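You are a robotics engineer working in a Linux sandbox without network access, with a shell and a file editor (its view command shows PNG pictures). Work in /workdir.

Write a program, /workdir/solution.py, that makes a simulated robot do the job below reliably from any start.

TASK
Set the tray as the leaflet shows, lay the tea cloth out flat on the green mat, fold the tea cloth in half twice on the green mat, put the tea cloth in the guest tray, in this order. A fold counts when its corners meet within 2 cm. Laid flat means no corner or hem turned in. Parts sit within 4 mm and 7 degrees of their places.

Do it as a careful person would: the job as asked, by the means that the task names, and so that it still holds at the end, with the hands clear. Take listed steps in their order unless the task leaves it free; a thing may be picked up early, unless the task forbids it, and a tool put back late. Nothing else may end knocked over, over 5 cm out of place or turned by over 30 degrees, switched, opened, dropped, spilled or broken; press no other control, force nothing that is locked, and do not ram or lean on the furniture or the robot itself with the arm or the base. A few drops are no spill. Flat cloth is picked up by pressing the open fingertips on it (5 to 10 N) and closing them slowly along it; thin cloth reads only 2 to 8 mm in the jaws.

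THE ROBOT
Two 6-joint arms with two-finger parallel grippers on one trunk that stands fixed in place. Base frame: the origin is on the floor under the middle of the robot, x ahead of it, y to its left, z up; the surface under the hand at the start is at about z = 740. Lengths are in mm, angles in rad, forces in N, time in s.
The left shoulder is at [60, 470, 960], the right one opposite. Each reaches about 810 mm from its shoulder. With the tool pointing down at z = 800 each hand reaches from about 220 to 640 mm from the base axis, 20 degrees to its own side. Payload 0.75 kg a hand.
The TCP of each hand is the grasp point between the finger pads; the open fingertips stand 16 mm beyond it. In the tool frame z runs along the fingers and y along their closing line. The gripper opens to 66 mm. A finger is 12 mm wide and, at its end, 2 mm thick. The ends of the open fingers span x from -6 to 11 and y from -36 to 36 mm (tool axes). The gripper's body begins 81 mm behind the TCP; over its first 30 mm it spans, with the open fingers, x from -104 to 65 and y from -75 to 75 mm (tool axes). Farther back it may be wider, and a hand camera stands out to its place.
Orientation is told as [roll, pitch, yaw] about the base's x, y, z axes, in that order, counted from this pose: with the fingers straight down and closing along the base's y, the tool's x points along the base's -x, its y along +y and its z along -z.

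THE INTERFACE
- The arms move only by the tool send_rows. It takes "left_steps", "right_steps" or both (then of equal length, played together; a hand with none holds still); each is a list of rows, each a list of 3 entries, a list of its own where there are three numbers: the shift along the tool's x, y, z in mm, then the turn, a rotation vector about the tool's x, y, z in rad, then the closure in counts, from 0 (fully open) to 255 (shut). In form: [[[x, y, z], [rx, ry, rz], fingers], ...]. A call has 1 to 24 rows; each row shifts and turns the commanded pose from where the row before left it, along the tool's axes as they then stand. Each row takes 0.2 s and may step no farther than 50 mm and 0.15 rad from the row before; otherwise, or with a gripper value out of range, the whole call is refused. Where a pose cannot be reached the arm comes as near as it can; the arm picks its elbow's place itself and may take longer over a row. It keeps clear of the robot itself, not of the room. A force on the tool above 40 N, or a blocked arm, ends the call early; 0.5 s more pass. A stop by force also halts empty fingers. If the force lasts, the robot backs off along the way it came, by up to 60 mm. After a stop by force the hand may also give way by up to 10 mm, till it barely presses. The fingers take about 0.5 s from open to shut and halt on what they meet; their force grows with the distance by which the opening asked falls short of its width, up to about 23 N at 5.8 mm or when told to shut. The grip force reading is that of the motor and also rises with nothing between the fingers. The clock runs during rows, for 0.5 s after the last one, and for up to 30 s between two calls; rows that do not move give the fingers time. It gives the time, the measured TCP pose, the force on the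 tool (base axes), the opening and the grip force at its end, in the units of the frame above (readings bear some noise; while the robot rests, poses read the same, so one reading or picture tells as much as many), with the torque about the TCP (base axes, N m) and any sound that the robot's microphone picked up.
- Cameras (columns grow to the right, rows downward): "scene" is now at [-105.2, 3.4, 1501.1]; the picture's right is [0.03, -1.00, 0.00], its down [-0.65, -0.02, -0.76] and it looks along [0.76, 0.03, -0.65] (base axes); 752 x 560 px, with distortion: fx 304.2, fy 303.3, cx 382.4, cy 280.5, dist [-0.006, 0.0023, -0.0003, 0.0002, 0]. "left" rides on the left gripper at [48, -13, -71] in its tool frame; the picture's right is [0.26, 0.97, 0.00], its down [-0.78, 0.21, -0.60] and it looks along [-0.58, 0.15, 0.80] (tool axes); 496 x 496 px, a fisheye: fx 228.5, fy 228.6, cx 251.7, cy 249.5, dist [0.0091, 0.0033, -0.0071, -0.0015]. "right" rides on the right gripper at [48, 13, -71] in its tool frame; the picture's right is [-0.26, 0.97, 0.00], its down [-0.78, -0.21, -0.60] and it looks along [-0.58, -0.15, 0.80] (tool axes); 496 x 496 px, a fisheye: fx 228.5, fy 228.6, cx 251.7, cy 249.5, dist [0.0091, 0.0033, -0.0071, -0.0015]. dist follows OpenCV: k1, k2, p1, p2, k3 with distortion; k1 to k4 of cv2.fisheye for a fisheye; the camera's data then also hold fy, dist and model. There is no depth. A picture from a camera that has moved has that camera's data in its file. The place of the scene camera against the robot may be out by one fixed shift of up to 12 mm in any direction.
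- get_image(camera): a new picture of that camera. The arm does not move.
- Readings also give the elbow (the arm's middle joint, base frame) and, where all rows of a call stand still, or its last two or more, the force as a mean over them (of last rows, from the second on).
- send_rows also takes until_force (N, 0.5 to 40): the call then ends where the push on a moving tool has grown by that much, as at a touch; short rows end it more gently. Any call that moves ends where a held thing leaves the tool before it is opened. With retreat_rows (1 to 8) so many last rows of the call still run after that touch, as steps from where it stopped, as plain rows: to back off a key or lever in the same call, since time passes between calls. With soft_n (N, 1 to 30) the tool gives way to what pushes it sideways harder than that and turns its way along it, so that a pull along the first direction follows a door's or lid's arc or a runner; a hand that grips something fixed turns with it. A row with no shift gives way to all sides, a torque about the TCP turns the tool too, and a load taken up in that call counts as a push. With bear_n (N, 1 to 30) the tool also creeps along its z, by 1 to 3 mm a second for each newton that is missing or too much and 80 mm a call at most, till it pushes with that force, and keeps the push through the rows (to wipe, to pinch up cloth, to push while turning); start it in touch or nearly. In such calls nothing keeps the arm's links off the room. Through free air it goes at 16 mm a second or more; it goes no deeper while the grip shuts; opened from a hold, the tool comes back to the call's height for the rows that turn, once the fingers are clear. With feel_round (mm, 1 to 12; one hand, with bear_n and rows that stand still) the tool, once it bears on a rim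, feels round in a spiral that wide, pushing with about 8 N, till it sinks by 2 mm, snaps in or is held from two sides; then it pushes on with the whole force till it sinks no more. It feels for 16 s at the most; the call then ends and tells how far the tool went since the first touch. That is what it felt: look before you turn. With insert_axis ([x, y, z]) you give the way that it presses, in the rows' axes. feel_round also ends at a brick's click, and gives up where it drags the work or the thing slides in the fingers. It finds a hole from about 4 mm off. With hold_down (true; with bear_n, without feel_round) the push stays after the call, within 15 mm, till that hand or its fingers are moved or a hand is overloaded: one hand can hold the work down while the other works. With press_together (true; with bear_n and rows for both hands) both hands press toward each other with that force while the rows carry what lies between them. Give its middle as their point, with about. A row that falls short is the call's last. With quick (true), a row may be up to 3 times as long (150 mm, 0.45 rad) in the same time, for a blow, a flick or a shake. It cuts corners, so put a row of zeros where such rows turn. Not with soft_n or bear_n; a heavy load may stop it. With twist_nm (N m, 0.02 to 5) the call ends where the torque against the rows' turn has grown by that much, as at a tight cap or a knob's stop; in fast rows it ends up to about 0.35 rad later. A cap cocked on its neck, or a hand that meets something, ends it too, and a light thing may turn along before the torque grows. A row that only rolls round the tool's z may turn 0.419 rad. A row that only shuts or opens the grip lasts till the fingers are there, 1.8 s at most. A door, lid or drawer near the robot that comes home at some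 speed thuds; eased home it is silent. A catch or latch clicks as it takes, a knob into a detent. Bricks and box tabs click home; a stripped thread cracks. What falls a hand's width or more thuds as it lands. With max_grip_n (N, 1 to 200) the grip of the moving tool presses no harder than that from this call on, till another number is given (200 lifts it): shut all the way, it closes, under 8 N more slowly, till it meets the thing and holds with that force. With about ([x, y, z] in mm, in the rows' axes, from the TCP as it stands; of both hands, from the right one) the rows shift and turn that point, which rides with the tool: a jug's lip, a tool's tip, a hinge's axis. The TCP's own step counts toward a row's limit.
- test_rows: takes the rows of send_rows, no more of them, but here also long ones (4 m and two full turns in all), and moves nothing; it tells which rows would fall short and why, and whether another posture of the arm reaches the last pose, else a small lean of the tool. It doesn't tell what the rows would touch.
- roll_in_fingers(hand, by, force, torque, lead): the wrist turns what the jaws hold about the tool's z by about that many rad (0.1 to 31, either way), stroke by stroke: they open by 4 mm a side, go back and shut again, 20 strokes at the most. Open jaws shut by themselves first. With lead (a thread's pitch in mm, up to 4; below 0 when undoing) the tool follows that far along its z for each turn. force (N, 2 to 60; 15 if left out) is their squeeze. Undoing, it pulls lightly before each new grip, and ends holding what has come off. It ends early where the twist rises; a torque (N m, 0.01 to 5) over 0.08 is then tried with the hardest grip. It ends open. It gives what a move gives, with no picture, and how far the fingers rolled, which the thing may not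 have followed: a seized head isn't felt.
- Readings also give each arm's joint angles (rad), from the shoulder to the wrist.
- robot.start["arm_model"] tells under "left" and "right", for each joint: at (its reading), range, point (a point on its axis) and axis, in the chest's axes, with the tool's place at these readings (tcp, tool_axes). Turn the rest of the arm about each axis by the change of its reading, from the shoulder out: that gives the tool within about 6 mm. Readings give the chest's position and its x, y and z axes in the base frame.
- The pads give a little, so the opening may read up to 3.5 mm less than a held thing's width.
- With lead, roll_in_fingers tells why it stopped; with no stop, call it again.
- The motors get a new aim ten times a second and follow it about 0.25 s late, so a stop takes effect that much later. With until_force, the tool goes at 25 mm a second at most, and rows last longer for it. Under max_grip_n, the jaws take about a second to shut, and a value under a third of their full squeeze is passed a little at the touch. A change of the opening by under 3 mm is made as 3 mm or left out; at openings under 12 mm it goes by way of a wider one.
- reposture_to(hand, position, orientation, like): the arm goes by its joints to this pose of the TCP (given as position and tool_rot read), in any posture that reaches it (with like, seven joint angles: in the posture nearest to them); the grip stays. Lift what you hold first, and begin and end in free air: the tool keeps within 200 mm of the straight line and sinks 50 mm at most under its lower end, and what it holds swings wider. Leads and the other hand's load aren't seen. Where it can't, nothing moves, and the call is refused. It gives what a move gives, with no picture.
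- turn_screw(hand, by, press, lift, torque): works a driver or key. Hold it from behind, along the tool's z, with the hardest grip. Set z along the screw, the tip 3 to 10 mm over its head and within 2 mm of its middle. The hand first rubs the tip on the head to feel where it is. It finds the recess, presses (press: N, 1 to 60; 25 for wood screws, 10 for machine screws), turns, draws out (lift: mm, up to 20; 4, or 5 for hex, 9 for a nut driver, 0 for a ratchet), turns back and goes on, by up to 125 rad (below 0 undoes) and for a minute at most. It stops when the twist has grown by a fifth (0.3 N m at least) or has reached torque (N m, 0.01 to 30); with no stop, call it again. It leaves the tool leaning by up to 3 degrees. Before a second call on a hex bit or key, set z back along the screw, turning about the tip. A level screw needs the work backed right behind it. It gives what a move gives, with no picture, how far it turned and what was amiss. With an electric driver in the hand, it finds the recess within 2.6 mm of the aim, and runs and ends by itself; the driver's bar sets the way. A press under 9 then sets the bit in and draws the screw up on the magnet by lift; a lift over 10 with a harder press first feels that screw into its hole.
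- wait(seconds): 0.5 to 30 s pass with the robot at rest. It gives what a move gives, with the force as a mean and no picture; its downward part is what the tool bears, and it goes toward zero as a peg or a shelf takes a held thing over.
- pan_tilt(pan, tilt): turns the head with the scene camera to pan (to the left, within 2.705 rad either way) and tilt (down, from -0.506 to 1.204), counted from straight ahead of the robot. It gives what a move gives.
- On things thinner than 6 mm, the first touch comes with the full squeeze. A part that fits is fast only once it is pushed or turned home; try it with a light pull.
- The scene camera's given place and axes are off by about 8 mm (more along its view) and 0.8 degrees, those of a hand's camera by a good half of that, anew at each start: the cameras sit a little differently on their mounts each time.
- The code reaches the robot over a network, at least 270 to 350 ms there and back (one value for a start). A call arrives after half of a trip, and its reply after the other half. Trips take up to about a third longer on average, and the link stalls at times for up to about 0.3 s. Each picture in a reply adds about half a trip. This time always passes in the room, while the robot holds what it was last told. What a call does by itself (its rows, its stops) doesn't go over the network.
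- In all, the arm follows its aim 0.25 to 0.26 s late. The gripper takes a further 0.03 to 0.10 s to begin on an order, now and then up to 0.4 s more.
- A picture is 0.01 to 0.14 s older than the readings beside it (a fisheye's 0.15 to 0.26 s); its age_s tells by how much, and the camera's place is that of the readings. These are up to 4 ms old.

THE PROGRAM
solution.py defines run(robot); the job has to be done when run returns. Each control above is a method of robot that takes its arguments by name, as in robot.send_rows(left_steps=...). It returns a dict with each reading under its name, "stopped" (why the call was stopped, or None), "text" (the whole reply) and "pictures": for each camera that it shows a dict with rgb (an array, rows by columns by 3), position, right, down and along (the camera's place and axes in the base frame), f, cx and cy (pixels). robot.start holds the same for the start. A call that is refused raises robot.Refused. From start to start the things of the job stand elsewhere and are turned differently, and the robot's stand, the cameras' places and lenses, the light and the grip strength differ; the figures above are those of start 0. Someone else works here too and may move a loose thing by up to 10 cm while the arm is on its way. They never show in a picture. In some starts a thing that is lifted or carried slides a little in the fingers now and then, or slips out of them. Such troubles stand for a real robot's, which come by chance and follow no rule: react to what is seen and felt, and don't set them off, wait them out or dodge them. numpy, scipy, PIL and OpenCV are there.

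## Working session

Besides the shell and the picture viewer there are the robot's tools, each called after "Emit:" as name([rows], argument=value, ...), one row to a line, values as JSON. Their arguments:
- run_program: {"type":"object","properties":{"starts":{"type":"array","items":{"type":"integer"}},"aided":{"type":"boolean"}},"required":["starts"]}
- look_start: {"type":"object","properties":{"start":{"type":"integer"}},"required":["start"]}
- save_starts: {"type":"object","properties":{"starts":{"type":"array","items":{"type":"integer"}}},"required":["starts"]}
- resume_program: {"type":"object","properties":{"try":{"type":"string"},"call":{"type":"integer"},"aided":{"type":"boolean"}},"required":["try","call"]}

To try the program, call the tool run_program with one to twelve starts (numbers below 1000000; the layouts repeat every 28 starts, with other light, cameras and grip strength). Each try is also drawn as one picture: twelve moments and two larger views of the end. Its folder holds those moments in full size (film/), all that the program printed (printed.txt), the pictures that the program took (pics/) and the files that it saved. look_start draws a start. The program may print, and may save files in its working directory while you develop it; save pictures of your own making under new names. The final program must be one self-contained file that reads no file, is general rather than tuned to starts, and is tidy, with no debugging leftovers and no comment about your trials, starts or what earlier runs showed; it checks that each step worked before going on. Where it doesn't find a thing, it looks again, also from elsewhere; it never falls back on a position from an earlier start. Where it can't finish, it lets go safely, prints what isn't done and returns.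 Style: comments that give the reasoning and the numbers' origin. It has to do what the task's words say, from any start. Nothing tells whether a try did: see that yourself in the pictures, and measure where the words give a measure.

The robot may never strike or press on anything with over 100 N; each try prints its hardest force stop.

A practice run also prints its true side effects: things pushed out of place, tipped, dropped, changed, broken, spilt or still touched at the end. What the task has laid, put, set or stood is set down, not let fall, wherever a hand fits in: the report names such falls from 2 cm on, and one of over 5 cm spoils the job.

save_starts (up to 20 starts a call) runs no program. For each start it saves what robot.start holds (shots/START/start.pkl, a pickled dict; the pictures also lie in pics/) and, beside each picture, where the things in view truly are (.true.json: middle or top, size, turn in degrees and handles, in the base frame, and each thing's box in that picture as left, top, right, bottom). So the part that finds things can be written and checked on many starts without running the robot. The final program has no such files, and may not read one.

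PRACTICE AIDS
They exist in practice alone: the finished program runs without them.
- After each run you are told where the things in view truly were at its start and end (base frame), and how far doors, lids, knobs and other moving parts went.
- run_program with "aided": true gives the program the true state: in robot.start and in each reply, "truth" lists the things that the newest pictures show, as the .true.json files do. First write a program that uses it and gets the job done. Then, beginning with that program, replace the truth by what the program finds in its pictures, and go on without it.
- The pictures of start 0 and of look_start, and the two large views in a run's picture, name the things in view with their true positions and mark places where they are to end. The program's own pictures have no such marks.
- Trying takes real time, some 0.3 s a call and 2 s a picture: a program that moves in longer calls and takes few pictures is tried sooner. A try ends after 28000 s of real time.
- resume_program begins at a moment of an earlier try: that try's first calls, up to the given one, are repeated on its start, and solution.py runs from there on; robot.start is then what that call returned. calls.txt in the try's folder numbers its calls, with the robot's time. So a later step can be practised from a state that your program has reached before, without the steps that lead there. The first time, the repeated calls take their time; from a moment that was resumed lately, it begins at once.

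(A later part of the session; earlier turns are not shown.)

View /workdir/v/a.png

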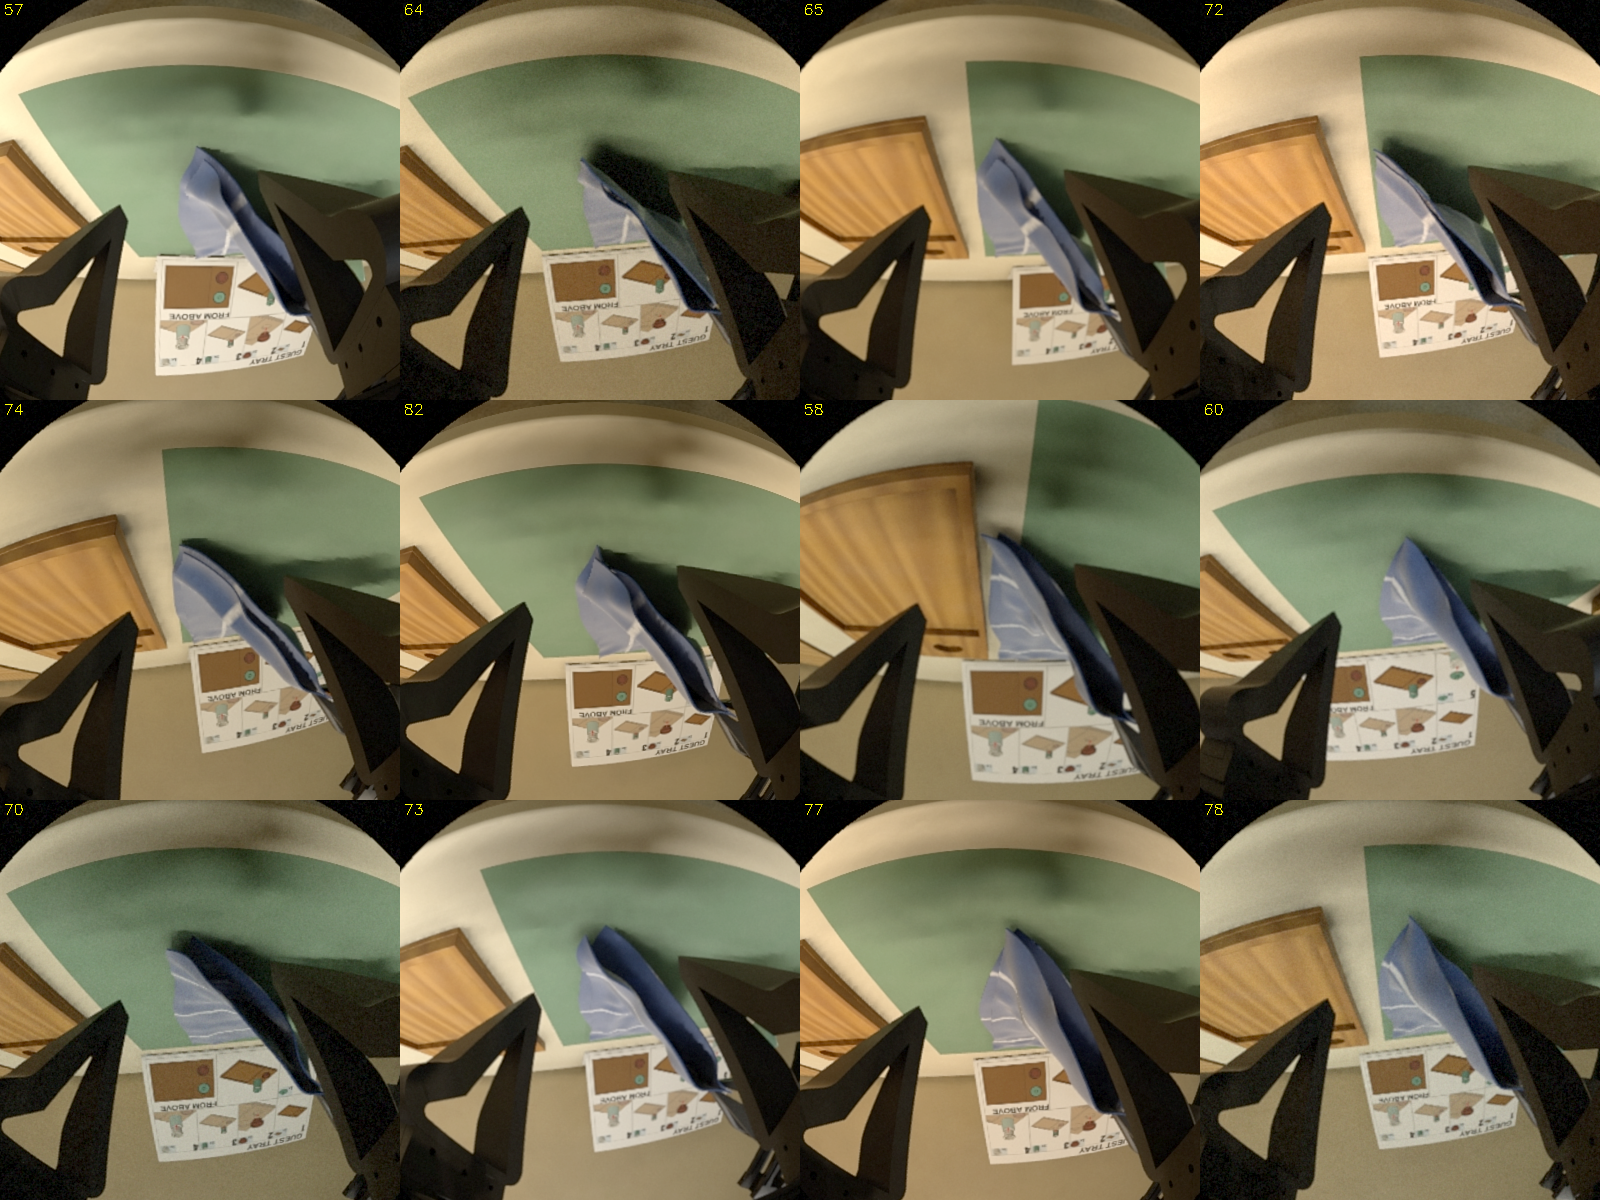

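```bash
cd /workdir && cat src/10_geometry.py src/20_pictures.py
```

```text
import re
from contextlib import suppress
from itertools import product

import cv2
import numpy as np
from scipy.optimize import least_squares
from scipy.spatial.transform import Rotation

HANDS = ("left", "right")
SIDE = {"left": 1.0, "right": -1.0}
UP = np.array([0.0, 0.0, 1.0])
TABLE = 740.0                       # top of the table and of the mat


class Trouble(Exception):
    """A step could not be done; the text says which."""


class Crowded(Trouble):
    def __init__(self):
        super().__init__("the hands would touch each other")


# ---------------------------------------------------------------- geometry

def unit(v):
    v = np.asarray(v, float)
    return v / (np.linalg.norm(v, axis=-1, keepdims=True) + 1e-12)


def norm(v):
    return np.linalg.norm(v, axis=-1)


def at(xy, z):
    """The point(s) xy at height z."""
    xy = np.asarray(xy, float)[..., :2]
    return np.concatenate([xy, np.broadcast_to(np.asarray(z, float), xy.shape[:-1])[..., None]], -1)


def heading(angle):
    return np.stack([np.cos(angle), np.sin(angle)], -1)


def bearing(v):
    return np.arctan2(v[..., 1], v[..., 0])


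def wrap(angle, period=2 * np.pi):
    return (angle + period / 2) % period - period / 2


def turn(vector):
    return cv2.Rodrigues(np.asarray(vector, float))[0]


def turn_of(matrix):
    return Rotation.from_matrix(matrix).as_rotvec()


def about_z(a):
    c, s = np.cos(a), np.sin(a)
    return np.array([[c, -s, 0], [s, c, 0], [0, 0, 1.0]])


def about_y(a):
    c, s = np.cos(a), np.sin(a)
    return np.array([[c, 0, s], [0, 1.0, 0], [-s, 0, c]])


def tool_axes(yaw, tilt=0.0, toward=None):
    """Tool axes: fingers down, the hand camera looking along yaw, then the fingers
    swung by tilt toward the bearing `toward` (yaw itself if left out)."""
    toward = yaw if toward is None else toward
    swing = turn(tilt * np.array([np.sin(toward), -np.cos(toward), 0.0]))
    return swing @ about_z(yaw) @ np.diag([-1.0, 1.0, -1.0])


def yaw_of(axes):
    return bearing(axes[:, 1]) - np.pi / 2


def left_of(v):
    return np.stack([-v[..., 1], v[..., 0]], -1)


def rectangle(place, size):
    """Corners, counter-clockwise from the near right, of a rectangle at (x, y, yaw)."""
    signs = np.array([[-1, -1], [1, -1], [1, 1], [-1, 1]]) * np.asarray(size) / 2
    return place[:2] + signs @ about_z(place[2])[:2, :2].T


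def local(place, points):
    """Points in the axes of a thing at (x, y, yaw)."""
    return (np.asarray(points, float)[..., :2] - place[:2]) @ about_z(place[2])[:2, :2]


def world(place, points):
    return np.asarray(points, float) @ about_z(place[2])[:2, :2].T + place[:2]


# -------------------------------------------------------------- kinematics
# Lengths are those of robot.start["arm_model"] with all joints at zero. The
# reading's third joint is fixed and left out; the left arm's roll joints count
# the other way round.

SHOULDER = {"left": np.array([60.0, 470.0, 960.0]), "right": np.array([60.0, -470.0, 960.0])}
JOINT_SIGN = {"left": np.array([-1.0, 1, 1, -1, 1, -1]), "right": np.ones(6)}
UPPER_ARM = np.array([59.6, 0.0, 300.0])
FOREARM = 300.0
HAND = 199.7
# The joints' ranges less a margin; the elbow and the wrist also stay clear of straight.
JOINT_LOW = np.array([-2.9, -1.7, 0.47, -2.9, 0.2, -2.9])
JOINT_HIGH = np.array([2.9, 1.17, 3.0, 2.9, 2.1, 2.9])


def forward(hand, q):
    """TCP, tool axes, elbow and wrist at joint angles q."""
    upper = about_z(q[0]) @ about_y(q[1])
    fore = upper @ about_y(q[2])
    axes = fore @ about_z(q[3]) @ about_y(q[4]) @ about_z(q[5])
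    elbow = SHOULDER[hand] + upper @ UPPER_ARM
    wrist = elbow + FOREARM * fore[:, 2]
    return wrist + HAND * axes[:, 2], axes, elbow, wrist


def inverse(hand, position, axes):
    """Elbow-up joint angles for a pose, or None beyond the arm's length."""
    w = position - HAND * axes[:, 2] - SHOULDER[hand]
    a, kink = norm(UPPER_ARM), np.arctan2(UPPER_ARM[0], UPPER_ARM[2])
    cosine = (w @ w - a * a - FOREARM ** 2) / (2 * a * FOREARM)
    if abs(cosine) > 1:
        return None
    bend = np.arccos(cosine)
    q0 = np.arctan2(w[1], w[0])
    q1 = (np.arctan2(norm(w[:2]), w[2]) - kink
          - np.arctan2(FOREARM * np.sin(bend), a + FOREARM * cosine))
    q2 = bend + kink
    m = (about_z(q0) @ about_y(q1 + q2)).T @ axes
    return np.array([q0, q1, q2, np.arctan2(m[1, 2], m[0, 2]),
                     np.arccos(np.clip(m[2, 2], -1, 1)), np.arctan2(m[2, 1], -m[2, 0])])


def camera_mount(hand):
    """Nominal place and axes (right, down, along) of a hand camera in its tool frame."""
    s = SIDE[hand]
    along = unit([-0.5767, 0.1528 * s, 0.8025])
    right = np.array([0.256 * s, 0.9667, 0.0])
    right = unit(right - along * (right @ along))
    return np.array([48.0, -12.7 * s, -70.7]), np.stack([right, np.cross(along, right), along], 1)


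MOUNT = {hand: camera_mount(hand) for hand in HANDS}


# ---------------------------------------------------------------- pictures

def sample(image, pixels):
    """Image values at any array of (column, row) positions; zero outside."""
    pixels = np.asarray(pixels, np.float32)
    flat = pixels.reshape(-1, 2)
    padded = np.concatenate([flat, np.zeros((-len(flat) % 500 or 500, 2), np.float32)]).reshape(-1, 500, 2)
    values = cv2.remap(image, padded[..., 0], padded[..., 1], cv2.INTER_LINEAR)
    return values.reshape(-1, *image.shape[2:])[:len(flat)].reshape(*pixels.shape[:-1], *image.shape[2:])


class View:
    """A picture with its lens. position and axes begin as the robot gives them and
    are then replaced by the calibrated ones."""

    def __init__(self, name, shot):
        self.name = name
        self.image = cv2.GaussianBlur(np.asarray(shot["rgb"], np.float32), (0, 0), 0.7)
        self.position = self.given_position = np.array(shot["position"], float)
        axes = np.stack([shot["right"], shot["down"], shot["along"]], 1)
        self.axes = self.given_axes = turn(turn_of(axes))
        self.centre = np.array([shot["cx"], shot["cy"]])
        self.focal = np.array([shot["f"], shot.get("fy", shot["f"])])
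        self.fisheye = shot.get("model") == "fisheye"
        self.k = np.array(shot.get("dist", np.zeros(5)), float)
        if name in HANDS:
            shift, mount = MOUNT[name]
            tool = self.axes @ mount.T
            self.joints = inverse(name, self.position - tool @ shift, tool)

    def _stretch(self, t):
        """Radial factor of the lens at angle (fisheye) or tangent t."""
        k, t2 = self.k, t * t
        if self.fisheye:
            return 1 + t2 * (k[0] + t2 * (k[1] + t2 * (k[2] + t2 * k[3])))
        return 1 + t2 * (k[0] + t2 * (k[1] + t2 * k[4]))

    def project(self, points):
        p = (np.asarray(points, float) - self.position) @ self.axes
        r = norm(p[..., :2]) + 1e-9
        t = np.minimum(np.arctan2(r, p[..., 2]), 1.4)
        t = t if self.fisheye else np.minimum(np.tan(t), 2.5)
        return self.centre + self.focal * p[..., :2] * (t * self._stretch(t) / r)[..., None]

    def rays(self, pixels):
        """Unit rays through pixels, in the camera's axes."""
        p = (np.asarray(pixels, float) - self.centre) / self.focal
        r = norm(p) + 1e-9
        t = r
        for _ in range(5):
            t = r / self._stretch(t)
        t = t if self.fisheye else np.arctan(t)
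        return at(p * (np.sin(t) / r)[..., None], np.cos(t))

    def on_plane(self, pixels, z):
        rays = self.rays(pixels) @ self.axes.T
        return self.position + rays * ((z - self.position[2]) / np.minimum(rays[..., 2], -1e-3))[..., None]

    def colours(self, points):
        return sample(self.image, self.project(points))


class Plan:
    """A view redrawn from straight above on the level plane z; rows run along x."""

    def __init__(self, view, centre, size, z, scale):
        self.scale = scale
        self.origin = np.asarray(centre, float)[:2] - np.asarray(size) / 2
        rows, columns = (np.broadcast_to(size, 2) / scale).astype(int)
        self.grid = self.origin + scale * np.moveaxis(np.mgrid[:rows, :columns], 0, -1)
        self.image = view.colours(at(self.grid, z))

    def blobs(self, mask, least_area):
        """Outlines (mm) of the mask's patches of at least that many mm2, largest first."""
        found = cv2.findContours(mask.astype(np.uint8), cv2.RETR_EXTERNAL, cv2.CHAIN_APPROX_NONE)[0]
        found = [c for c in found if cv2.contourArea(c) * self.scale ** 2 >= least_area]
        found.sort(key=cv2.contourArea, reverse=True)
        return [self.origin + self.scale * c[:, 0, ::-1] for c in found]


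def area(outline):
    return cv2.contourArea(np.asarray(outline, np.float32))


def opened(mask, size):
    kernel = cv2.getStructuringElement(cv2.MORPH_ELLIPSE, (size, size))
    return cv2.morphologyEx(mask.astype(np.uint8), cv2.MORPH_OPEN, kernel) > 0


def closed(mask, size):
    kernel = cv2.getStructuringElement(cv2.MORPH_ELLIPSE, (size, size))
    return cv2.morphologyEx(mask.astype(np.uint8), cv2.MORPH_CLOSE, kernel) > 0


# Surfaces are told apart by a = log(G/R) and b = log(B/G), which shadows and exposure
# leave alone. Their usual (a, b): mat (0.17, -0.40), table (-0.11, -0.30), wood (-0.40,
# -0.70), cloth (0.15, 0.30). The limits lie between these and allow for colour casts.

MAT_COLOUR = np.array([89.0, 106.0, 70.0])      # each camera's gains make the mat look so


def chroma(image):
    logs = np.log(image + 3.0)
    return logs[..., 1] - logs[..., 0], logs[..., 2] - logs[..., 1]


def is_mat(image):
    a, b = chroma(image)
    return (a > 0.06) & (a < 0.3) & (b < -0.22) & (image[..., 1] > 30)


def is_table(image):
    a, b = chroma(image)
    return (a < -0.02) & (a > -0.21) & (b < -0.15) & (b > -0.46) & (image[..., 0] > 70)


def is_wood(image):
    a, b = chroma(image)
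    return (a < -0.24) & (b < -0.42) & (image[..., 0] > 45)


def is_blue(image):
    return (chroma(image)[1] > 0.06) & (image[..., 2] > image[..., 0] + 7)


def is_pale(image, limit=-0.25):
    """Less yellow than table, mat and wood: paper, china, the cloth's stripes and sheen."""
    return (chroma(image)[1] > limit) & (image.max(-1) > 45)


def is_bamboo(image):
    a, b = chroma(image)
    return (a < -0.1) & (a > -0.6) & (b < -0.52) & (image[..., 0] > 45)


def is_finger(image):
    return image.max(-1) < 42


def is_lit(image):
    return image.max(-1) > 60


def border(image, inside, outside, gap=4):
    """Sub-pixel points where one kind of surface gives way to another, with outward normals."""
    found = cv2.findContours(opened(inside(image), 3).astype(np.uint8), cv2.RETR_LIST, cv2.CHAIN_APPROX_NONE)[0]
    found = [c[:, 0].astype(float) for c in found if len(c) > 60]
    if not found:
        return np.zeros((0, 2)), np.zeros((0, 2))
    points = np.concatenate([c[::2] for c in found])
    along = np.concatenate([(np.roll(c, -4, 0) - np.roll(c, 4, 0))[::2] for c in found])
    normals = unit(along[:, ::-1] * [-1, 1])
    steps = np.arange(-gap, gap + 1.01, 0.5)
    cuts = sample(image, points[:, None] + steps[:, None] * normals[:, None])
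    clean = inside(cuts[:, :2]).all(1) & outside(cuts[:, -2:]).all(1)
    points, normals, cuts = points[clean], normals[clean], cuts[clean]
    change = cuts[:, -1] - cuts[:, 0]
    share = np.einsum("nsk,nk->ns", cuts - cuts[:, :1], change) / (change ** 2).sum(1)[:, None]
    offsets = steps[-1] - 0.5 * (np.clip(share, 0, 1).sum(1) - 0.5)
    return points + offsets[:, None] * normals, normals
```

```bash
cd /workdir && cat src/40_arms.py; cat dry.py
```

```text
# ------------------------------------------------------------------ motion
# A joint comes to rest short of its aim by its friction, and the shoulder and elbow sag.
# Both were read off joint angles against commands and are added to the aim beforehand.

FRICTION = np.array([2.3, 12.5, 7.0, 2.5, 3.0, 2.5]) * 1e-3     # rad
TAKE_UP = np.array([2.0, 2.0, 5.0, 4.0, 4.0, 4.0]) * 1e-3       # travel over which it is added
STIFFNESS = 2.0                         # N per mm that the aim lies below a surface
FULL_OPEN = 66.0
FAST, STEADY, SLOW = 34.0, 20.0, 8.0    # mm a row
TRUNK_FRONT, TRUNK_SIDE = 183.0, 330.0  # the robot keeps its wrists out of this space
TURN_ARM = 300.0                        # a turn of 1 rad counts as so many mm of path


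def sag(hand, q):
    elbow, wrist = (norm((p - SHOULDER[hand])[:2]) for p in forward(hand, q)[2:])
    return np.array([0, 2.3e-5 * (elbow + 1.4 * wrist), 2.7e-5 * (wrist - elbow), 0, 0, 0])


def resampled(rows, at_these, given_at):
    return np.stack([np.interp(at_these, given_at, column) for column in rows.T], 1)


def between(a, b, share):
    """The pose that share of the way from pose a to pose b."""
    return a[0] + share * (b[0] - a[0]), a[1] @ turn(share * turn_of(a[1].T @ b[1]))


class Arms:
    """Both arms in the calibrated frame. A pose is (fingertips' middle, tool axes)."""

    def __init__(self, robot):
        self.robot = robot
        self.calibration = Calibration(np.zeros(3), np.zeros(3))
        self.q, self.opening, self.force = {}, {}, {}
        self._read(robot.start)
        self.aim = {hand: self.q[hand] - sag(hand, self.q[hand]) for hand in HANDS}
        self.closure = {hand: 0 for hand in HANDS}

    def _read(self, reply):
        self.reply = reply
        for hand in HANDS:
            axes = Rotation.from_euler("xyz", reply[hand + "_tool_rot"]).as_matrix() @ tool_axes(0.0)
            q = inverse(hand, np.array(reply[hand + "_position"], float), axes)
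            read = np.array(reply[hand + "_joint angles"])[[0, 1, 3, 4, 5, 6]] * JOINT_SIGN[hand]
            self.q[hand] = q if q is not None and abs(q - read).max() < 0.02 else read
            self.opening[hand] = reply[hand + "_grip_width"]
            self.force[hand] = np.array(reply.get(hand + "_mean force", reply[hand + "_contact_force"]))

    def pose(self, hand, q=None):
        position, axes = self.calibration.tool(hand, self.q[hand] if q is None else q)
        return position + axes @ TIP, axes

    def joints(self, hand, pose):
        return self.calibration.joints(hand, pose[0] - pose[1] @ TIP, pose[1])

    def look(self, camera):
        view = View(camera, self.robot.get_image(camera=camera)["pictures"][camera])
        view.opening = self.opening.get(camera)
        view.image *= self.calibration.gain.get(camera, 1)
        return self.calibration.place(view)

    def _send(self, aims, **options):
        """Play joint aims, one a row and hand. Returns whether a force that was asked for stopped it."""
        count = len(next(iter(aims.values())))
        size, first = int(np.ceil(count / np.ceil(count / 24))), 0
        held = {hand: self.opening[hand] for hand in aims if self.holds(hand) and aims[hand][-1][1] == 255}
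        while first < count:
            chunks = {hand: series[first:first + size] for hand, series in aims.items()}
            try:
                reply = self.robot.send_rows(**{hand + "_steps": self._rows(hand, chunks[hand]) for hand in aims}, **options)
            except self.robot.Refused as refusal:
                raise Trouble("a move was refused: %s" % refusal) from None
            self._read(reply)
            for hand in aims:
                self.aim[hand], self.closure[hand] = chunks[hand][-1]
            stopped = reply["stopped"]
            if stopped:
                for hand in aims:       # a stop sets the command to the measured pose
                    self.aim[hand] = self.q[hand].copy()
                if "as was asked" in stopped:
                    return True
                # Cloth that only brushes a pad counts as a thing that got lost, too.
                if "left the tool" not in stopped or any(self.opening[hand] < max(0.6, width - 12) for hand, width in held.items()):
                    raise Trouble("a move was " + stopped.split(";")[0])
                first += max(int(re.search(r"row (\d+)", stopped)[1]) - 2, 1)
                continue
            short = re.findall(r"short by ([\d.]+) mm", reply["text"])
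            if short:
                for hand in aims:       # the command now lies where the arm got to
                    self.aim[hand] = self.q[hand] - sag(hand, self.q[hand])
                if "meet the other arm" in reply["text"]:
                    raise Crowded()
                if max(map(float, short)) > 12:
                    raise Trouble("an arm fell short of its aim")
            first += size
        return False

    def _rows(self, hand, aims):
        poses = [forward(hand, aim)[:2] for aim in [self.aim[hand]] + [aim for aim, _ in aims]]
        return [[((b[0] - a[0]) @ a[1]).round(3).tolist(), turn_of(a[1].T @ b[1]).round(5).tolist(), int(closure)]
                for a, b, (_, closure) in zip(poses, poses[1:], aims)]

    def holds(self, hand):
        return self.closure[hand] == 255 and self.opening[hand] > 0.6

    def _track(self, hand, poses, lengths, shares):
        """Joint angles now and at those shares of a chain of straight lines from the present pose."""
        chain = [self.pose(hand)] + poses
        ends = np.r_[0, np.cumsum(lengths)]
        track = [self.q[hand]]
        for s in shares * ends[-1]:
            i = min(np.searchsorted(ends, s, "right"), len(poses)) - 1
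            track.append(self.joints(hand, between(chain[i], chain[i + 1], (s - ends[i]) / lengths[i])))
        if track[-1] is None:
            raise Trouble("the %s hand can't reach %s" % (hand, poses[-1][0].round()))
        # Where the line leaves the arm's range, the joints go straight across the gap.
        known = [i for i, q in enumerate(track) if q is not None]
        return resampled(np.array([track[i] for i in known]), np.arange(len(track)), known)

    def _parts(self, hand, track, spin):
        """Into how many rows each step of a track has to be cut. A wrist that has to spin round
        swings the hand off its line, so it may do so only when empty and high up."""
        poses = [forward(hand, q)[:2] for q in track]
        jumps = abs(np.diff(track, axis=0)).max(1)
        if not spin and any(jump > 1.2 and (self.holds(hand) or pose[0][2] < 880) for jump, pose in zip(jumps, poses)):
            raise Trouble("a wrist would have to spin round on the way")
        return np.ceil([max(norm(b[0] - a[0]) / 41, norm(turn_of(a[1].T @ b[1])) / 0.125, jump / (0.1 if jump > 1.2 else 0.4), 1)
                        for a, b, jump in zip(poses, poses[1:], jumps)])

    def _lengths(self, hand, poses):
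        chain = [self.pose(hand)] + poses
        return [max(norm(b[0] - a[0]), TURN_ARM * norm(turn_of(a[1].T @ b[1])), 1e-3)
                for a, b in zip(chain, chain[1:])]

    def move(self, paths, speed=FAST, opening=None, free=True, spin=False, **options):
        """Move hands through poses: paths is {hand: pose or list of poses}. Paths with equally
        many poses keep step. opening is one width, or two between which it changes on the way.
        free says that the hands end clear of everything."""
        paths = {hand: path if isinstance(path, list) else [path] for hand, path in paths.items()}
        lengths = {hand: self._lengths(hand, path) for hand, path in paths.items()}
        if len({len(path) for path in paths.values()}) == 1:
            lengths = dict.fromkeys(paths, np.max(list(lengths.values()), 0))
        length = max(sum(legs) for legs in lengths.values())
        # Ease in and out, so that nothing swings and the joints end on their friction's edge.
        pace = np.ones(int(np.ceil(length / speed)))
        if length > 8:
            pace = np.r_[0.5, pace[1:], 0.55, 0.25]
        shares = np.cumsum(pace) / pace.sum()
        tracks = {hand: self._track(hand, path, lengths[hand], shares) for hand, path in paths.items()}
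        rows = np.r_[0, np.cumsum(np.max([self._parts(hand, track, spin) for hand, track in tracks.items()], 0))]
        shares = np.interp(np.arange(rows[-1]) + 1, rows, np.r_[0, shares])
        tracks = {hand: resampled(track, np.arange(rows[-1]) + 1, rows) for hand, track in tracks.items()}
        aims, leans = {}, {}
        for hand, track in tracks.items():
            closures = [self.closure[hand] if opening is None else
                        self.counts(np.interp(share, (0, 1), np.broadcast_to(opening, 2))) for share in shares]
            before = self.q[hand]
            lean = np.clip((self.aim[hand] + sag(hand, before) - before) / FRICTION, -1, 1)
            aims[hand], sure = [], np.zeros(6)
            for q, closure in zip(track, closures):
                lean = np.clip(lean + (q - before) / TAKE_UP, -1, 1)
                sure = np.where((q - before) * lean >= 0, sure + abs(q - before), 0)
                aims[hand].append((q - sag(hand, q) + lean * FRICTION, closure))
                before = q
            leans[hand] = lean, sure > 2 * TAKE_UP
        gaps = [hands_apart([self.pose(hand, tracks[hand][i] if hand in tracks else None) for hand in HANDS])
                for i in range(len(shares))]
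        if min(gaps) < min(-4.0, gaps[0] - 1):      # the model is some 15 mm too fat
            raise Crowded()
        stopped = self._send(aims, **options)
        if free and not stopped:
            # What a joint still lacks is a steady error of the aim; later moves make up for it.
            for hand, (lean, moved) in leans.items():
                resting = self.q[hand] - sag(hand, self.q[hand]) + lean * FRICTION
                self.aim[hand] = np.where(moved, resting, self.aim[hand])
        return stopped

    def centre(self, targets, offset=np.zeros(3), within=0.7):
        """Bring the fingertips, or a point at that offset from them in the tool's axes, over
        {hand: (x, y)}. Only the arm's foot and the wrist turn: they have little friction."""
        def spot(hand, q):
            position, axes = self.calibration.tool(hand, q)
            return (position + axes @ (TIP + offset))[:2]

        for _ in range(4):
            aims = {}
            for hand, target in targets.items():
                here = spot(hand, self.q[hand])
                if norm(target[:2] - here) > within:
                    joints = np.eye(6)[[0, 4]]
                    levers = np.array([spot(hand, self.q[hand] + 1e-3 * j) - here for j in joints]) / 1e-3
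                    change = np.linalg.solve(levers.T, target[:2] - here) @ joints
                    aims[hand] = [(self.aim[hand] + np.clip(1.1 * change, -0.03, 0.03), self.closure[hand])]
            if not aims:
                break
            self._send(aims)

    @staticmethod
    def counts(opening):
        return int(round(255 * (1 - np.clip(opening / FULL_OPEN, 0, 1))))

    def grip(self, hands, openings, **options):
        """Rows that stand still and take the fingers through these openings (mm)."""
        self._send({hand: [(self.aim[hand], self.counts(w)) for w in openings] for hand in hands}, **options)

    def glide(self, hands, openings):
        """The same at an even 0.2 s a row: a slight roll to and fro keeps rows from waiting."""
        roll = np.array([0, 0, 0, 0, 0, 0.002])
        aims = {hand: self.aim[hand] for hand in hands}
        self._send({hand: [(aims[hand] + i % 2 * roll, self.counts(w)) for i, w in enumerate(openings)] for hand in hands})

    def press(self, hands, force):
        """With the fingertips on something, shift their aim until they push with about that force.
        Returns how far each aim was raised."""
        raised = dict.fromkeys(hands, 0.0)
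        for _ in range(5):
            aims = {}
            for hand in hands:
                step = np.clip((self.force[hand][2] - force) / STIFFNESS, -4, 3)
                position, axes = forward(hand, self.aim[hand])[:2]
                aim = inverse(hand, position + step * UP, axes)
                if abs(step) > 1.2 and aim is not None:
                    aims[hand] = [(aim, self.closure[hand])]
                    raised[hand] += step
            if not aims:
                break
            self._send(aims)
        return raised

    def reaches(self, hand, pose):
        """Whether the pose leaves every joint room for corrections."""
        q = self.joints(hand, pose)
        if q is None or (q < JOINT_LOW + 0.09).any() or (q > JOINT_HIGH - 0.06).any():
            return False
        wrist = forward(hand, q)[3]
        return wrist[0] > TRUNK_FRONT or abs(wrist[1]) > TRUNK_SIDE

    def swung(self, hand, point, axes, least=0.0, most=1.3):
        """A pose at point: these axes with the fingers swung away from the shoulder (close by,
        toward it) just as far as the reach needs. None if there is none."""
        outward = bearing(point - SHOULDER[hand])
        for tilt in sorted(np.arange(least - 0.6, most + 1e-6, 0.03), key=lambda tilt: abs(tilt - least)):
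            pose = np.array(point, float), turn(tilt * np.array([np.sin(outward), -np.cos(outward), 0])) @ axes
            if self.reaches(hand, pose):
                return pose
        return None

    def reaching(self, hand, point, yaw=None, least=0.0, most=1.0):
        """The same from upright fingers."""
        yaw = bearing(point - SHOULDER[hand]) if yaw is None else yaw
        return self.swung(hand, point, tool_axes(yaw), least, most)

    def shift(self, hands, ways, speed):
        """Move hands through the offsets ways(tool axes) from where they are, as far as they reach."""
        paths = {}
        for hand in hands:
            point, axes = self.pose(hand)
            path = [self.swung(hand, point + way, axes) for way in ways(axes)]
            if any(path):
                paths[hand] = [pose for pose in path if pose]
        if paths:
            self.move(paths, speed)

    def parked(self, hand):
        """Beside the table's middle, where the hand hides nothing from the scene camera."""
        return np.array([290.0, 640.0 * SIDE[hand], 985.0]), tool_axes(0.0)

    def park(self, hands=HANDS):
        paths = {}
        for hand in hands:
            position, axes = self.pose(hand)
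            # Up first: at 900 the fingertips clear all that stands on the table.
            rise = self.swung(hand, at(position, 900.0), axes) if position[2] < 880 else None
            paths[hand] = ([rise] if rise else []) + [self.parked(hand)]
        # Hands that are in each other's way go one by one; where rising would meet, straight out.
        for order in ([hands], [hands[:1], hands[1:]], [hands[1:], hands[:1]]):
            for first in (0, -1):
                try:
                    for group in filter(None, order):
                        self.move({hand: paths[hand][first:] for hand in group}, spin=True)
                    return
                except Crowded:
                    pass
        raise Crowded()


def calibrate(arms):
    """Find mat and tray, and fit the errors of arms and cameras."""
    arms.park()
    for pan, tilt in ((0.0, 0.85), (0.0, 0.7), (0.25, 0.95), (-0.25, 0.95)):
        arms.robot.pan_tilt(pan=pan, tilt=tilt)
        arms.robot.wait(seconds=0.5)
        scene = arms.look("scene")
        mat, tray = find_mat_and_tray(scene)
        if mat is not None and tray is not None:
            break
    else:
        raise Trouble("the green mat or the guest tray was not found")
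    calibration = arms.calibration = Calibration(mat, tray)
    views = {"scene": [scene], "left": [], "right": []}
    # Each hand looks at the edges from places and turns that move every joint. Entries:
    # x from the mat's middle, y from it toward the hand's side, height, yaw inward, tilt.
    near_mat = [(-160, 40, 980, 0.2, 0.0), (-60, 20, 900, 0.9, 0.4), (-150, 0, 890, -0.1, 0.0)]
    aside = [(-130, 290, 960, 0.5, 0.0), (0, 270, 900, 0.8, 0.0), (-140, 250, 900, 0.0, 0.35)]
    for first in HANDS:
        for stations in zip(near_mat, aside):
            poses = {}
            for hand in HANDS:
                x, y, z, yaw, tilt = stations[hand != first]
                point = at(mat[:2] + [x, y * SIDE[hand]], z)
                point[0] = np.clip(point[0], 280, 430)      # short of the leaflet
                poses[hand] = arms.reaching(hand, point, -yaw * SIDE[hand], tilt)
            arms.move({hand: pose for hand, pose in poses.items() if pose})
            arms.grip(HANDS, [FULL_OPEN])
            for hand in HANDS:
                views[hand].append(arms.look(hand))
    for series in views.values():
        calibration.balance(series)
        for view in series:
            calibration.add(view, ["mat", "tray"] + ["fingers"] * (view.name in HANDS))
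    fitted = calibration.solve()
    for hand in HANDS:
        if fitted.get((hand, "mat"), 0) < 200 or fitted.get((hand, "fingers"), 0) < 100:
            raise Trouble("the %s hand's camera could not be calibrated" % hand)
    return fitted

"dry run: fake robot that goes where it is told"
from t21 import *
import time, sys
BASKETS=eval(open('exp/common2.py').read().split('BASKETS=')[1].split('\n')[0])
import json
def layout(n):
    f=glob.glob(f'shots/{n}/**/*scene.true.json',recursive=True)[0]; T=json.load(open(f)); T=T if isinstance(T,list) else T.get('things',T)
    return {t['name']:t for t in T}
def make(n,base=('085_start14/',113)):
    a,room=arms_at(*base); T=layout(n); m=np.array(T['green mat']['top'][:2],float)
    a.calibration.value=dict(a.calibration.value); a.calibration.value['mat']=np.r_[m,0.]; tr=np.r_[m+[-5,-330],0.]; a.calibration.value['tray']=tr
    room=S.Room(); room.put('tray',tr,S.TRAY_SIZE,S.TRAY_TOP)
    room.put('mug',np.r_[S.world(tr,[103,-50]),0],(60,60),860.,30.); room.put('bowl',np.r_[S.world(tr,[103,50]),0],(60,60),780.,30.)
    room.put('leaflet',(690+90,m[1],0),(180,432),1010.)
    if 'bamboo basket' in T:
        b=T['bamboo basket']; room.put('basket',np.r_[b['centre'][:2] if 'centre' in b else b['middle'][:2],np.radians(b.get('turn_deg',b.get('turn',-90))+90)],(185,205),770.,25.)
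    a.calls=0; a.rows=0
    def send(aims,**o):
        a.calls+=1; a.rows+=len(list(aims.values())[0])
        for h,s in aims.items():
            a.aim[h],a.closure[h]=s[-1]; q=a.aim[h]; a.q[h]=q+S.sag(h,q); a.opening[h]=(4. if f is tray else 2.3) if a.closure[h]==255 else 66*(1-a.closure[h]/255); a.force[h]=np.array([0,0,8.])
        return False
    a._send=send; a.look=lambda cam:None
    return S.Cloth(a,room)
class Fake(S.Shape):
    def _judge(s,c): c.striped=0
def fake(place,size): return Fake(None,np.linspace(S.rectangle(place,size),np.roll(S.rectangle(place,size),-1,0),80,endpoint=False).transpose(1,0,2).reshape(-1,2),742.)
def see(place,size): S.Shape.seen=classmethod(lambda *x,**k:fake(place,size))
if __name__=='__main__':
  for kv in sys.argv[2:]: exec(kv,S.__dict__)
  for n in (eval(sys.argv[1]) if len(sys.argv)>1 else range(28)):
    J=make(n); a=J.arms; low,high=J.free_width(); o=[]; goal=J.strip_place()
    place=np.array([max(335.,J.mat[0]-165)+68,np.clip(45.0,*sorted([min(low+162,(low+high)/2),max(high-162,(low+high)/2)])),0.])
    def f1(): flat=np.r_[J.mat[0],(low+high)/2,0]; see(flat,(300,300)); lg=J.let_go; J.let_go=lambda h:(o.append([np.round(a.pose(k)[1][:2,2],2).tolist() for k in S.HANDS]),lg(h)); J.see_tips=lambda v,e,w:e; J.first_fold(fake(flat,(300,300))); f2()
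    def f2():
        see(goal+[0,6,0],(138,300)); J.see_foot=lambda g:g+[12,0,0]; so=J.slip_off
        J.slip_off=lambda h:(o.append([np.round(a.pose(k)[1][:2,2],2).tolist() for k in h]),so(h)); J.second_fold(goal); J.slip_off=so
    def tray():
        pk=np.array([max(460.,J.mat[0]-25)-70,goal[1]-20,0.]); box=J.compartment(); g=np.r_[S.world(box,[max(S.local(box,pk[:2])[0],228),0]),box[2]]; J.slide_packet(pk,g); a.park(); see(g,(155,155)); a.park(); so=J.slip_off
        J.slip_off=lambda h:(o.append([np.round(a.pose(k)[1][:2,2],2).tolist() for k in h]),so(h)); J.into_tray(g); a.park(); J.slide_packet(box+[10,10,.1],box)
    for f in (f1,tray):
        try: a.closure=dict.fromkeys(S.HANDS,0); a.park(); f(); a.park()
        except S.Trouble as t:
            import traceback; o.append((str(t),[f.name+':%d'%f.lineno for f in traceback.extract_tb(t.__traceback__)[2:]])); J=make(n); a=J.arms
    print(n,J.mat[:2],int(high-low),goal[1],o,flush=True)
```

```bash
cd /workdir && cat src/50_room.py | sed -n 1,75p; cat t21.py
```

```text
# --------------------------------------------------------------- obstacles

BASKET_SIZE = np.array([184.0, 204.0])
BASKET_ROUNDING = 25.0
BASKET_TOP = TABLE + 30.0
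BASKET_FLOOR = TABLE + 5.0
LEAFLET_TOP = TABLE + 270.0
SPARE = {"basket": 6.0}     # known from the scene camera alone, and light enough to be swept away


# The gripper as boxes in its tool frame, from its silhouettes: the fingers' rails, the block
# on its stalk, the camera, the motor with the wrist.
HAND_BOXES = np.array([[[-38, -77, -112], [30, 77, -64]], [[-116, -30, -138], [-30, 30, -94]],
                       [[28, -28, -112], [66, 28, -55]], [[-42, -42, -235], [46, 42, -110]]]) - TIP
HAND_BODY = np.concatenate([np.stack(np.meshgrid(*(np.linspace(a, b, 2 + int((b - a) / 24)) for a, b in box.T)), -1)
                           .reshape(-1, 3) for box in HAND_BOXES])
FOREARM_RADIUS = 60.0       # as near as the robot lets the other hand come


def hand_points(opening):
    """Points all over a hand in its tool axes, counted from the fingertips' middle. A finger
    widens from 12 x 2 mm at its end to about 44 x 42 mm at the body."""
    fingers = [[x - TIP[0], s * (opening / 2 + y), -back] for back in (0, 8, 16, 26, 38, 52, 68, 84)
               for x in (max(-1.5 - 0.38 * back, -22), 3.5, min(8.5 + 0.2 * back, 22))
               for y in (0, 2 + back / 2) for s in (-1, 1)]
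    return np.concatenate([HAND_BODY, fingers])


def hands_apart(poses):
    """The gap that the grippers leave at these poses, left one first, to each other and to the forearms."""
    if norm(poses[0][0] - poses[1][0]) > 450:
        return 100.0
    gaps = []
    for hand, (other, other_axes), (position, axes) in zip(HANDS, poses, poses[::-1]):
        points = position + hand_points(50.0) @ axes.T
        within = ((points - other) @ other_axes)[:, None]
        beyond = np.maximum(HAND_BOXES[:, 0] - within, within - HAND_BOXES[:, 1])
        gaps.append((norm(np.maximum(beyond, 0)) + np.minimum(beyond.max(-1), 0)).min())
        q = inverse(hand, other - other_axes @ TIP, other_axes)
        if q is not None:
            elbow, wrist = forward(hand, q)[2:]
            shares = np.clip((points - wrist) @ (elbow - wrist) / FOREARM ** 2, 0.1, 1)
            gaps.append(norm(points - wrist - shares[:, None] * (elbow - wrist)).min() - FOREARM_RADIUS)
    return min(*gaps, 100.0)


def beyond_box(points, size, rounding):
    """How far points lie outside a rectangle with rounded corners whose middle is the origin."""
    beyond = abs(points) - size / 2 + rounding
    return norm(np.maximum(beyond, 0)) + np.minimum(beyond.max(-1), 0) - rounding


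class Room:
    """What stands on the table, each thing as an upright box with rounded corners."""

    def __init__(self):
        self.things = {}
        self.put("deck", (-130, 0, 0), (600, 1600), 845.0)     # the robot's own, as the hand cameras show it

    def put(self, name, place, size, top, rounding=0.0):
        self.things[name] = np.array(place, float), np.array(size), top, rounding

    def beside(self, name, points):
        """How far points lie outside a thing, seen from above."""
        if name not in self.things:
            return np.full(np.shape(points)[:-1], np.inf)
        place, size, _, rounding = self.things[name]
        return beyond_box(local(place, points), size, rounding)

    def distance(self, points, skip=()):
        """The least gap between any of the points and any thing."""
        return min((np.maximum(self.beside(name, points) - SPARE.get(name, 0), points[..., 2] - thing[2]).min()
                    for name, thing in self.things.items() if name not in skip), default=np.inf)
from tools import *
import dev,pickle
S=dev.ns(); np.set_printoptions(precision=2,suppress=True,linewidth=200)
def arms_at(run,i):
    L=load(run); sn=pickle.load(open(f'runs/{run}snap.pkl','rb')); k=max(j for j in sn if j<=i); d,v,extra=pickle.loads(sn[k])
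    a=S.Arms.__new__(S.Arms); a.__dict__.update(d); a.calibration=S.Calibration(v['mat'],v['tray']); a.calibration.value=v
    j=i
    while 'left_position' not in L[j][2]: j-=1
    a._read(L[j][2]); room=S.Room(); room.things.update({k:(p,2*(s+r) if run<'090' else s,t,r) for k,(p,s,t,r) in extra['things'].items()}); return a,room
if __name__=='__main__':
  for run,i,away in (('084_start18/',89,True),('084_start18/',173,True),('084_start21/',86,True)):
    a,room=arms_at(run,i); J=S.Cloth(a,room); pair=S.Pair(a,room,{h:a.pose(h) for h in S.HANDS},upright=True)
    print(run,i,pair.start,[round(S.yaw_of(pair.axes[h]),2) for h in S.HANDS],J.mat)
    orig=pair.paths
    def paths(st,leans=0.0):
        for k,(x,y,z,angle,span) in enumerate(st):
            swing=S.about_z(angle-pair.start[3])
            poses=[a.swung(h,S.at([x,y]+S.SIDE[h]*span/2*S.heading(angle),z),swing@pair.axes[h]) for h in S.HANDS]
            if not all(poses): print('  unreachable',k,st[k],[bool(p) for p in poses]); return None
            g=S.hands_apart(poses); c=min(room.clearance(p,0.) for p in poses)
            if g<6 or c<3: print('  tight',k,st[k],g,c); return None
        return 1
    pair.paths=paths; J.hanging_route(pair,away,True)
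```

```bash
cd /workdir && sed -n 75,125p src/50_room.py; cp -r src /tmp/src_110; ls /tmp/src_110 | head -3; cat sub.py
```

```text
                    for name, thing in self.things.items() if name not in skip), default=np.inf)

    def clearance(self, pose, opening, skip=()):
        """The gap that a hand leaves to the things, and its body to the table."""
        points = pose[0] + hand_points(opening) @ pose[1].T
        return min(self.distance(points, skip), points[:len(HAND_BODY), 2].min() - TABLE)

    def lift(self, points, skip=()):
        """How far points have to rise to pass 10 mm over all that lies within 12 mm of them."""
        return max(np.where(self.beside(name, points) < 12 + SPARE.get(name, 0), thing[2] + 10 - points[:, 2], 0).max()
                   for name, thing in self.things.items() if name not in skip)

    def find_basket(self, scene, tray):
        """Where a box of its size takes in most bamboo and least table. Cloth counts for nothing:
        it may hide the rim, and what it leaves in doubt stays as it was last seen."""
        plan = Plan(scene, (480, 150), (560, 1000), BASKET_TOP - 6, 2.0)    # its near wall shows as well
        elsewhere = (abs(local(tray, plan.grid)) < TRAY_SIZE / 2 + 30).all(-1) | (self.beside("leaflet", plan.grid) < 0)
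        for table in plan.blobs(opened(is_table(plan.image), 5), 20000)[:1]:
            # The floor has bamboo's colour, too.
            elsewhere |= (plan.grid[..., 1] > table[:, 1].max()) | (plan.grid[..., 0] < table[:, 0].min())
        bamboo = opened(is_bamboo(plan.image) & ~elsewhere, 2)
        votes = np.float32(bamboo) - (is_table(plan.image) | is_mat(plan.image) | elsewhere)
        patch = plan.scale * np.moveaxis(np.mgrid[-68:69, -68:69], 0, -1)
        fits = []
        for yaw in np.arange(0, np.pi, np.pi / 90):
            box = beyond_box(local(np.r_[0, 0, yaw], patch), BASKET_SIZE, BASKET_ROUNDING) < 0
            scores = cv2.filter2D(votes, -1, np.float32(box), borderType=cv2.BORDER_CONSTANT)
            if "basket" in self.things:
                last = self.things["basket"][0]
                scores -= np.minimum(8 * norm(plan.grid - last[:2]) + 600 * abs(wrap(yaw - last[2], np.pi)), 300)
            fits.append((scores.max(), np.r_[plan.grid.reshape(-1, 2)[scores.argmax()], yaw]))
        score, place = max(fits, key=lambda fit: fit[0])
        if score > 300:
            self.put("basket", place, BASKET_SIZE, BASKET_TOP, BASKET_ROUNDING)

    def find_leaflet(self, scene, mat):
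        """The leaflet leans back from its foot, which is the near border of the big pale patch."""
        plan = Plan(scene, mat[:2] + [290, 0], (320, 900), TABLE, 2.0)
        for outline in plan.blobs(opened(is_pale(plan.image), 3), 15000)[:1]:
            ys = np.unique(outline[:, 1])
            xs = np.array([outline[outline[:, 1] == y, 0].min() for y in ys])
            half = len(ys) // 2
            slope = np.median((xs[half:2 * half] - xs[:half]) / (ys[half:2 * half] - ys[:half]))
            foot = np.median(xs - slope * ys)
            ends = np.percentile(ys[abs(xs - slope * ys - foot) < 12], [0, 100])
            place = np.array([foot + slope * ends.mean(), ends.mean(), -np.arctan(slope)])
            self.put("leaflet", np.r_[world(place, [90, 0]), place[2]], (180, np.ptp(ends) + 10), LEAFLET_TOP)
10_geometry.py
20_pictures.py
30_calibration.py
def sub(p,*pairs):
    s=open(p).read()
    for a,b in pairs:
        assert s.count(a)==1,(p,a,s.count(a)); s=s.replace(a,b)
    open(p,'w').write(s)
def cut(p,a,b,new):
    "replace from a up to (not including) b"
    s=open(p).read(); assert s.count(a)==1,(p,a,s.count(a)); i=s.index(a); j=s.index(b,i+1) if b else len(s); open(p,'w').write(s[:i]+new+s[j:])
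```

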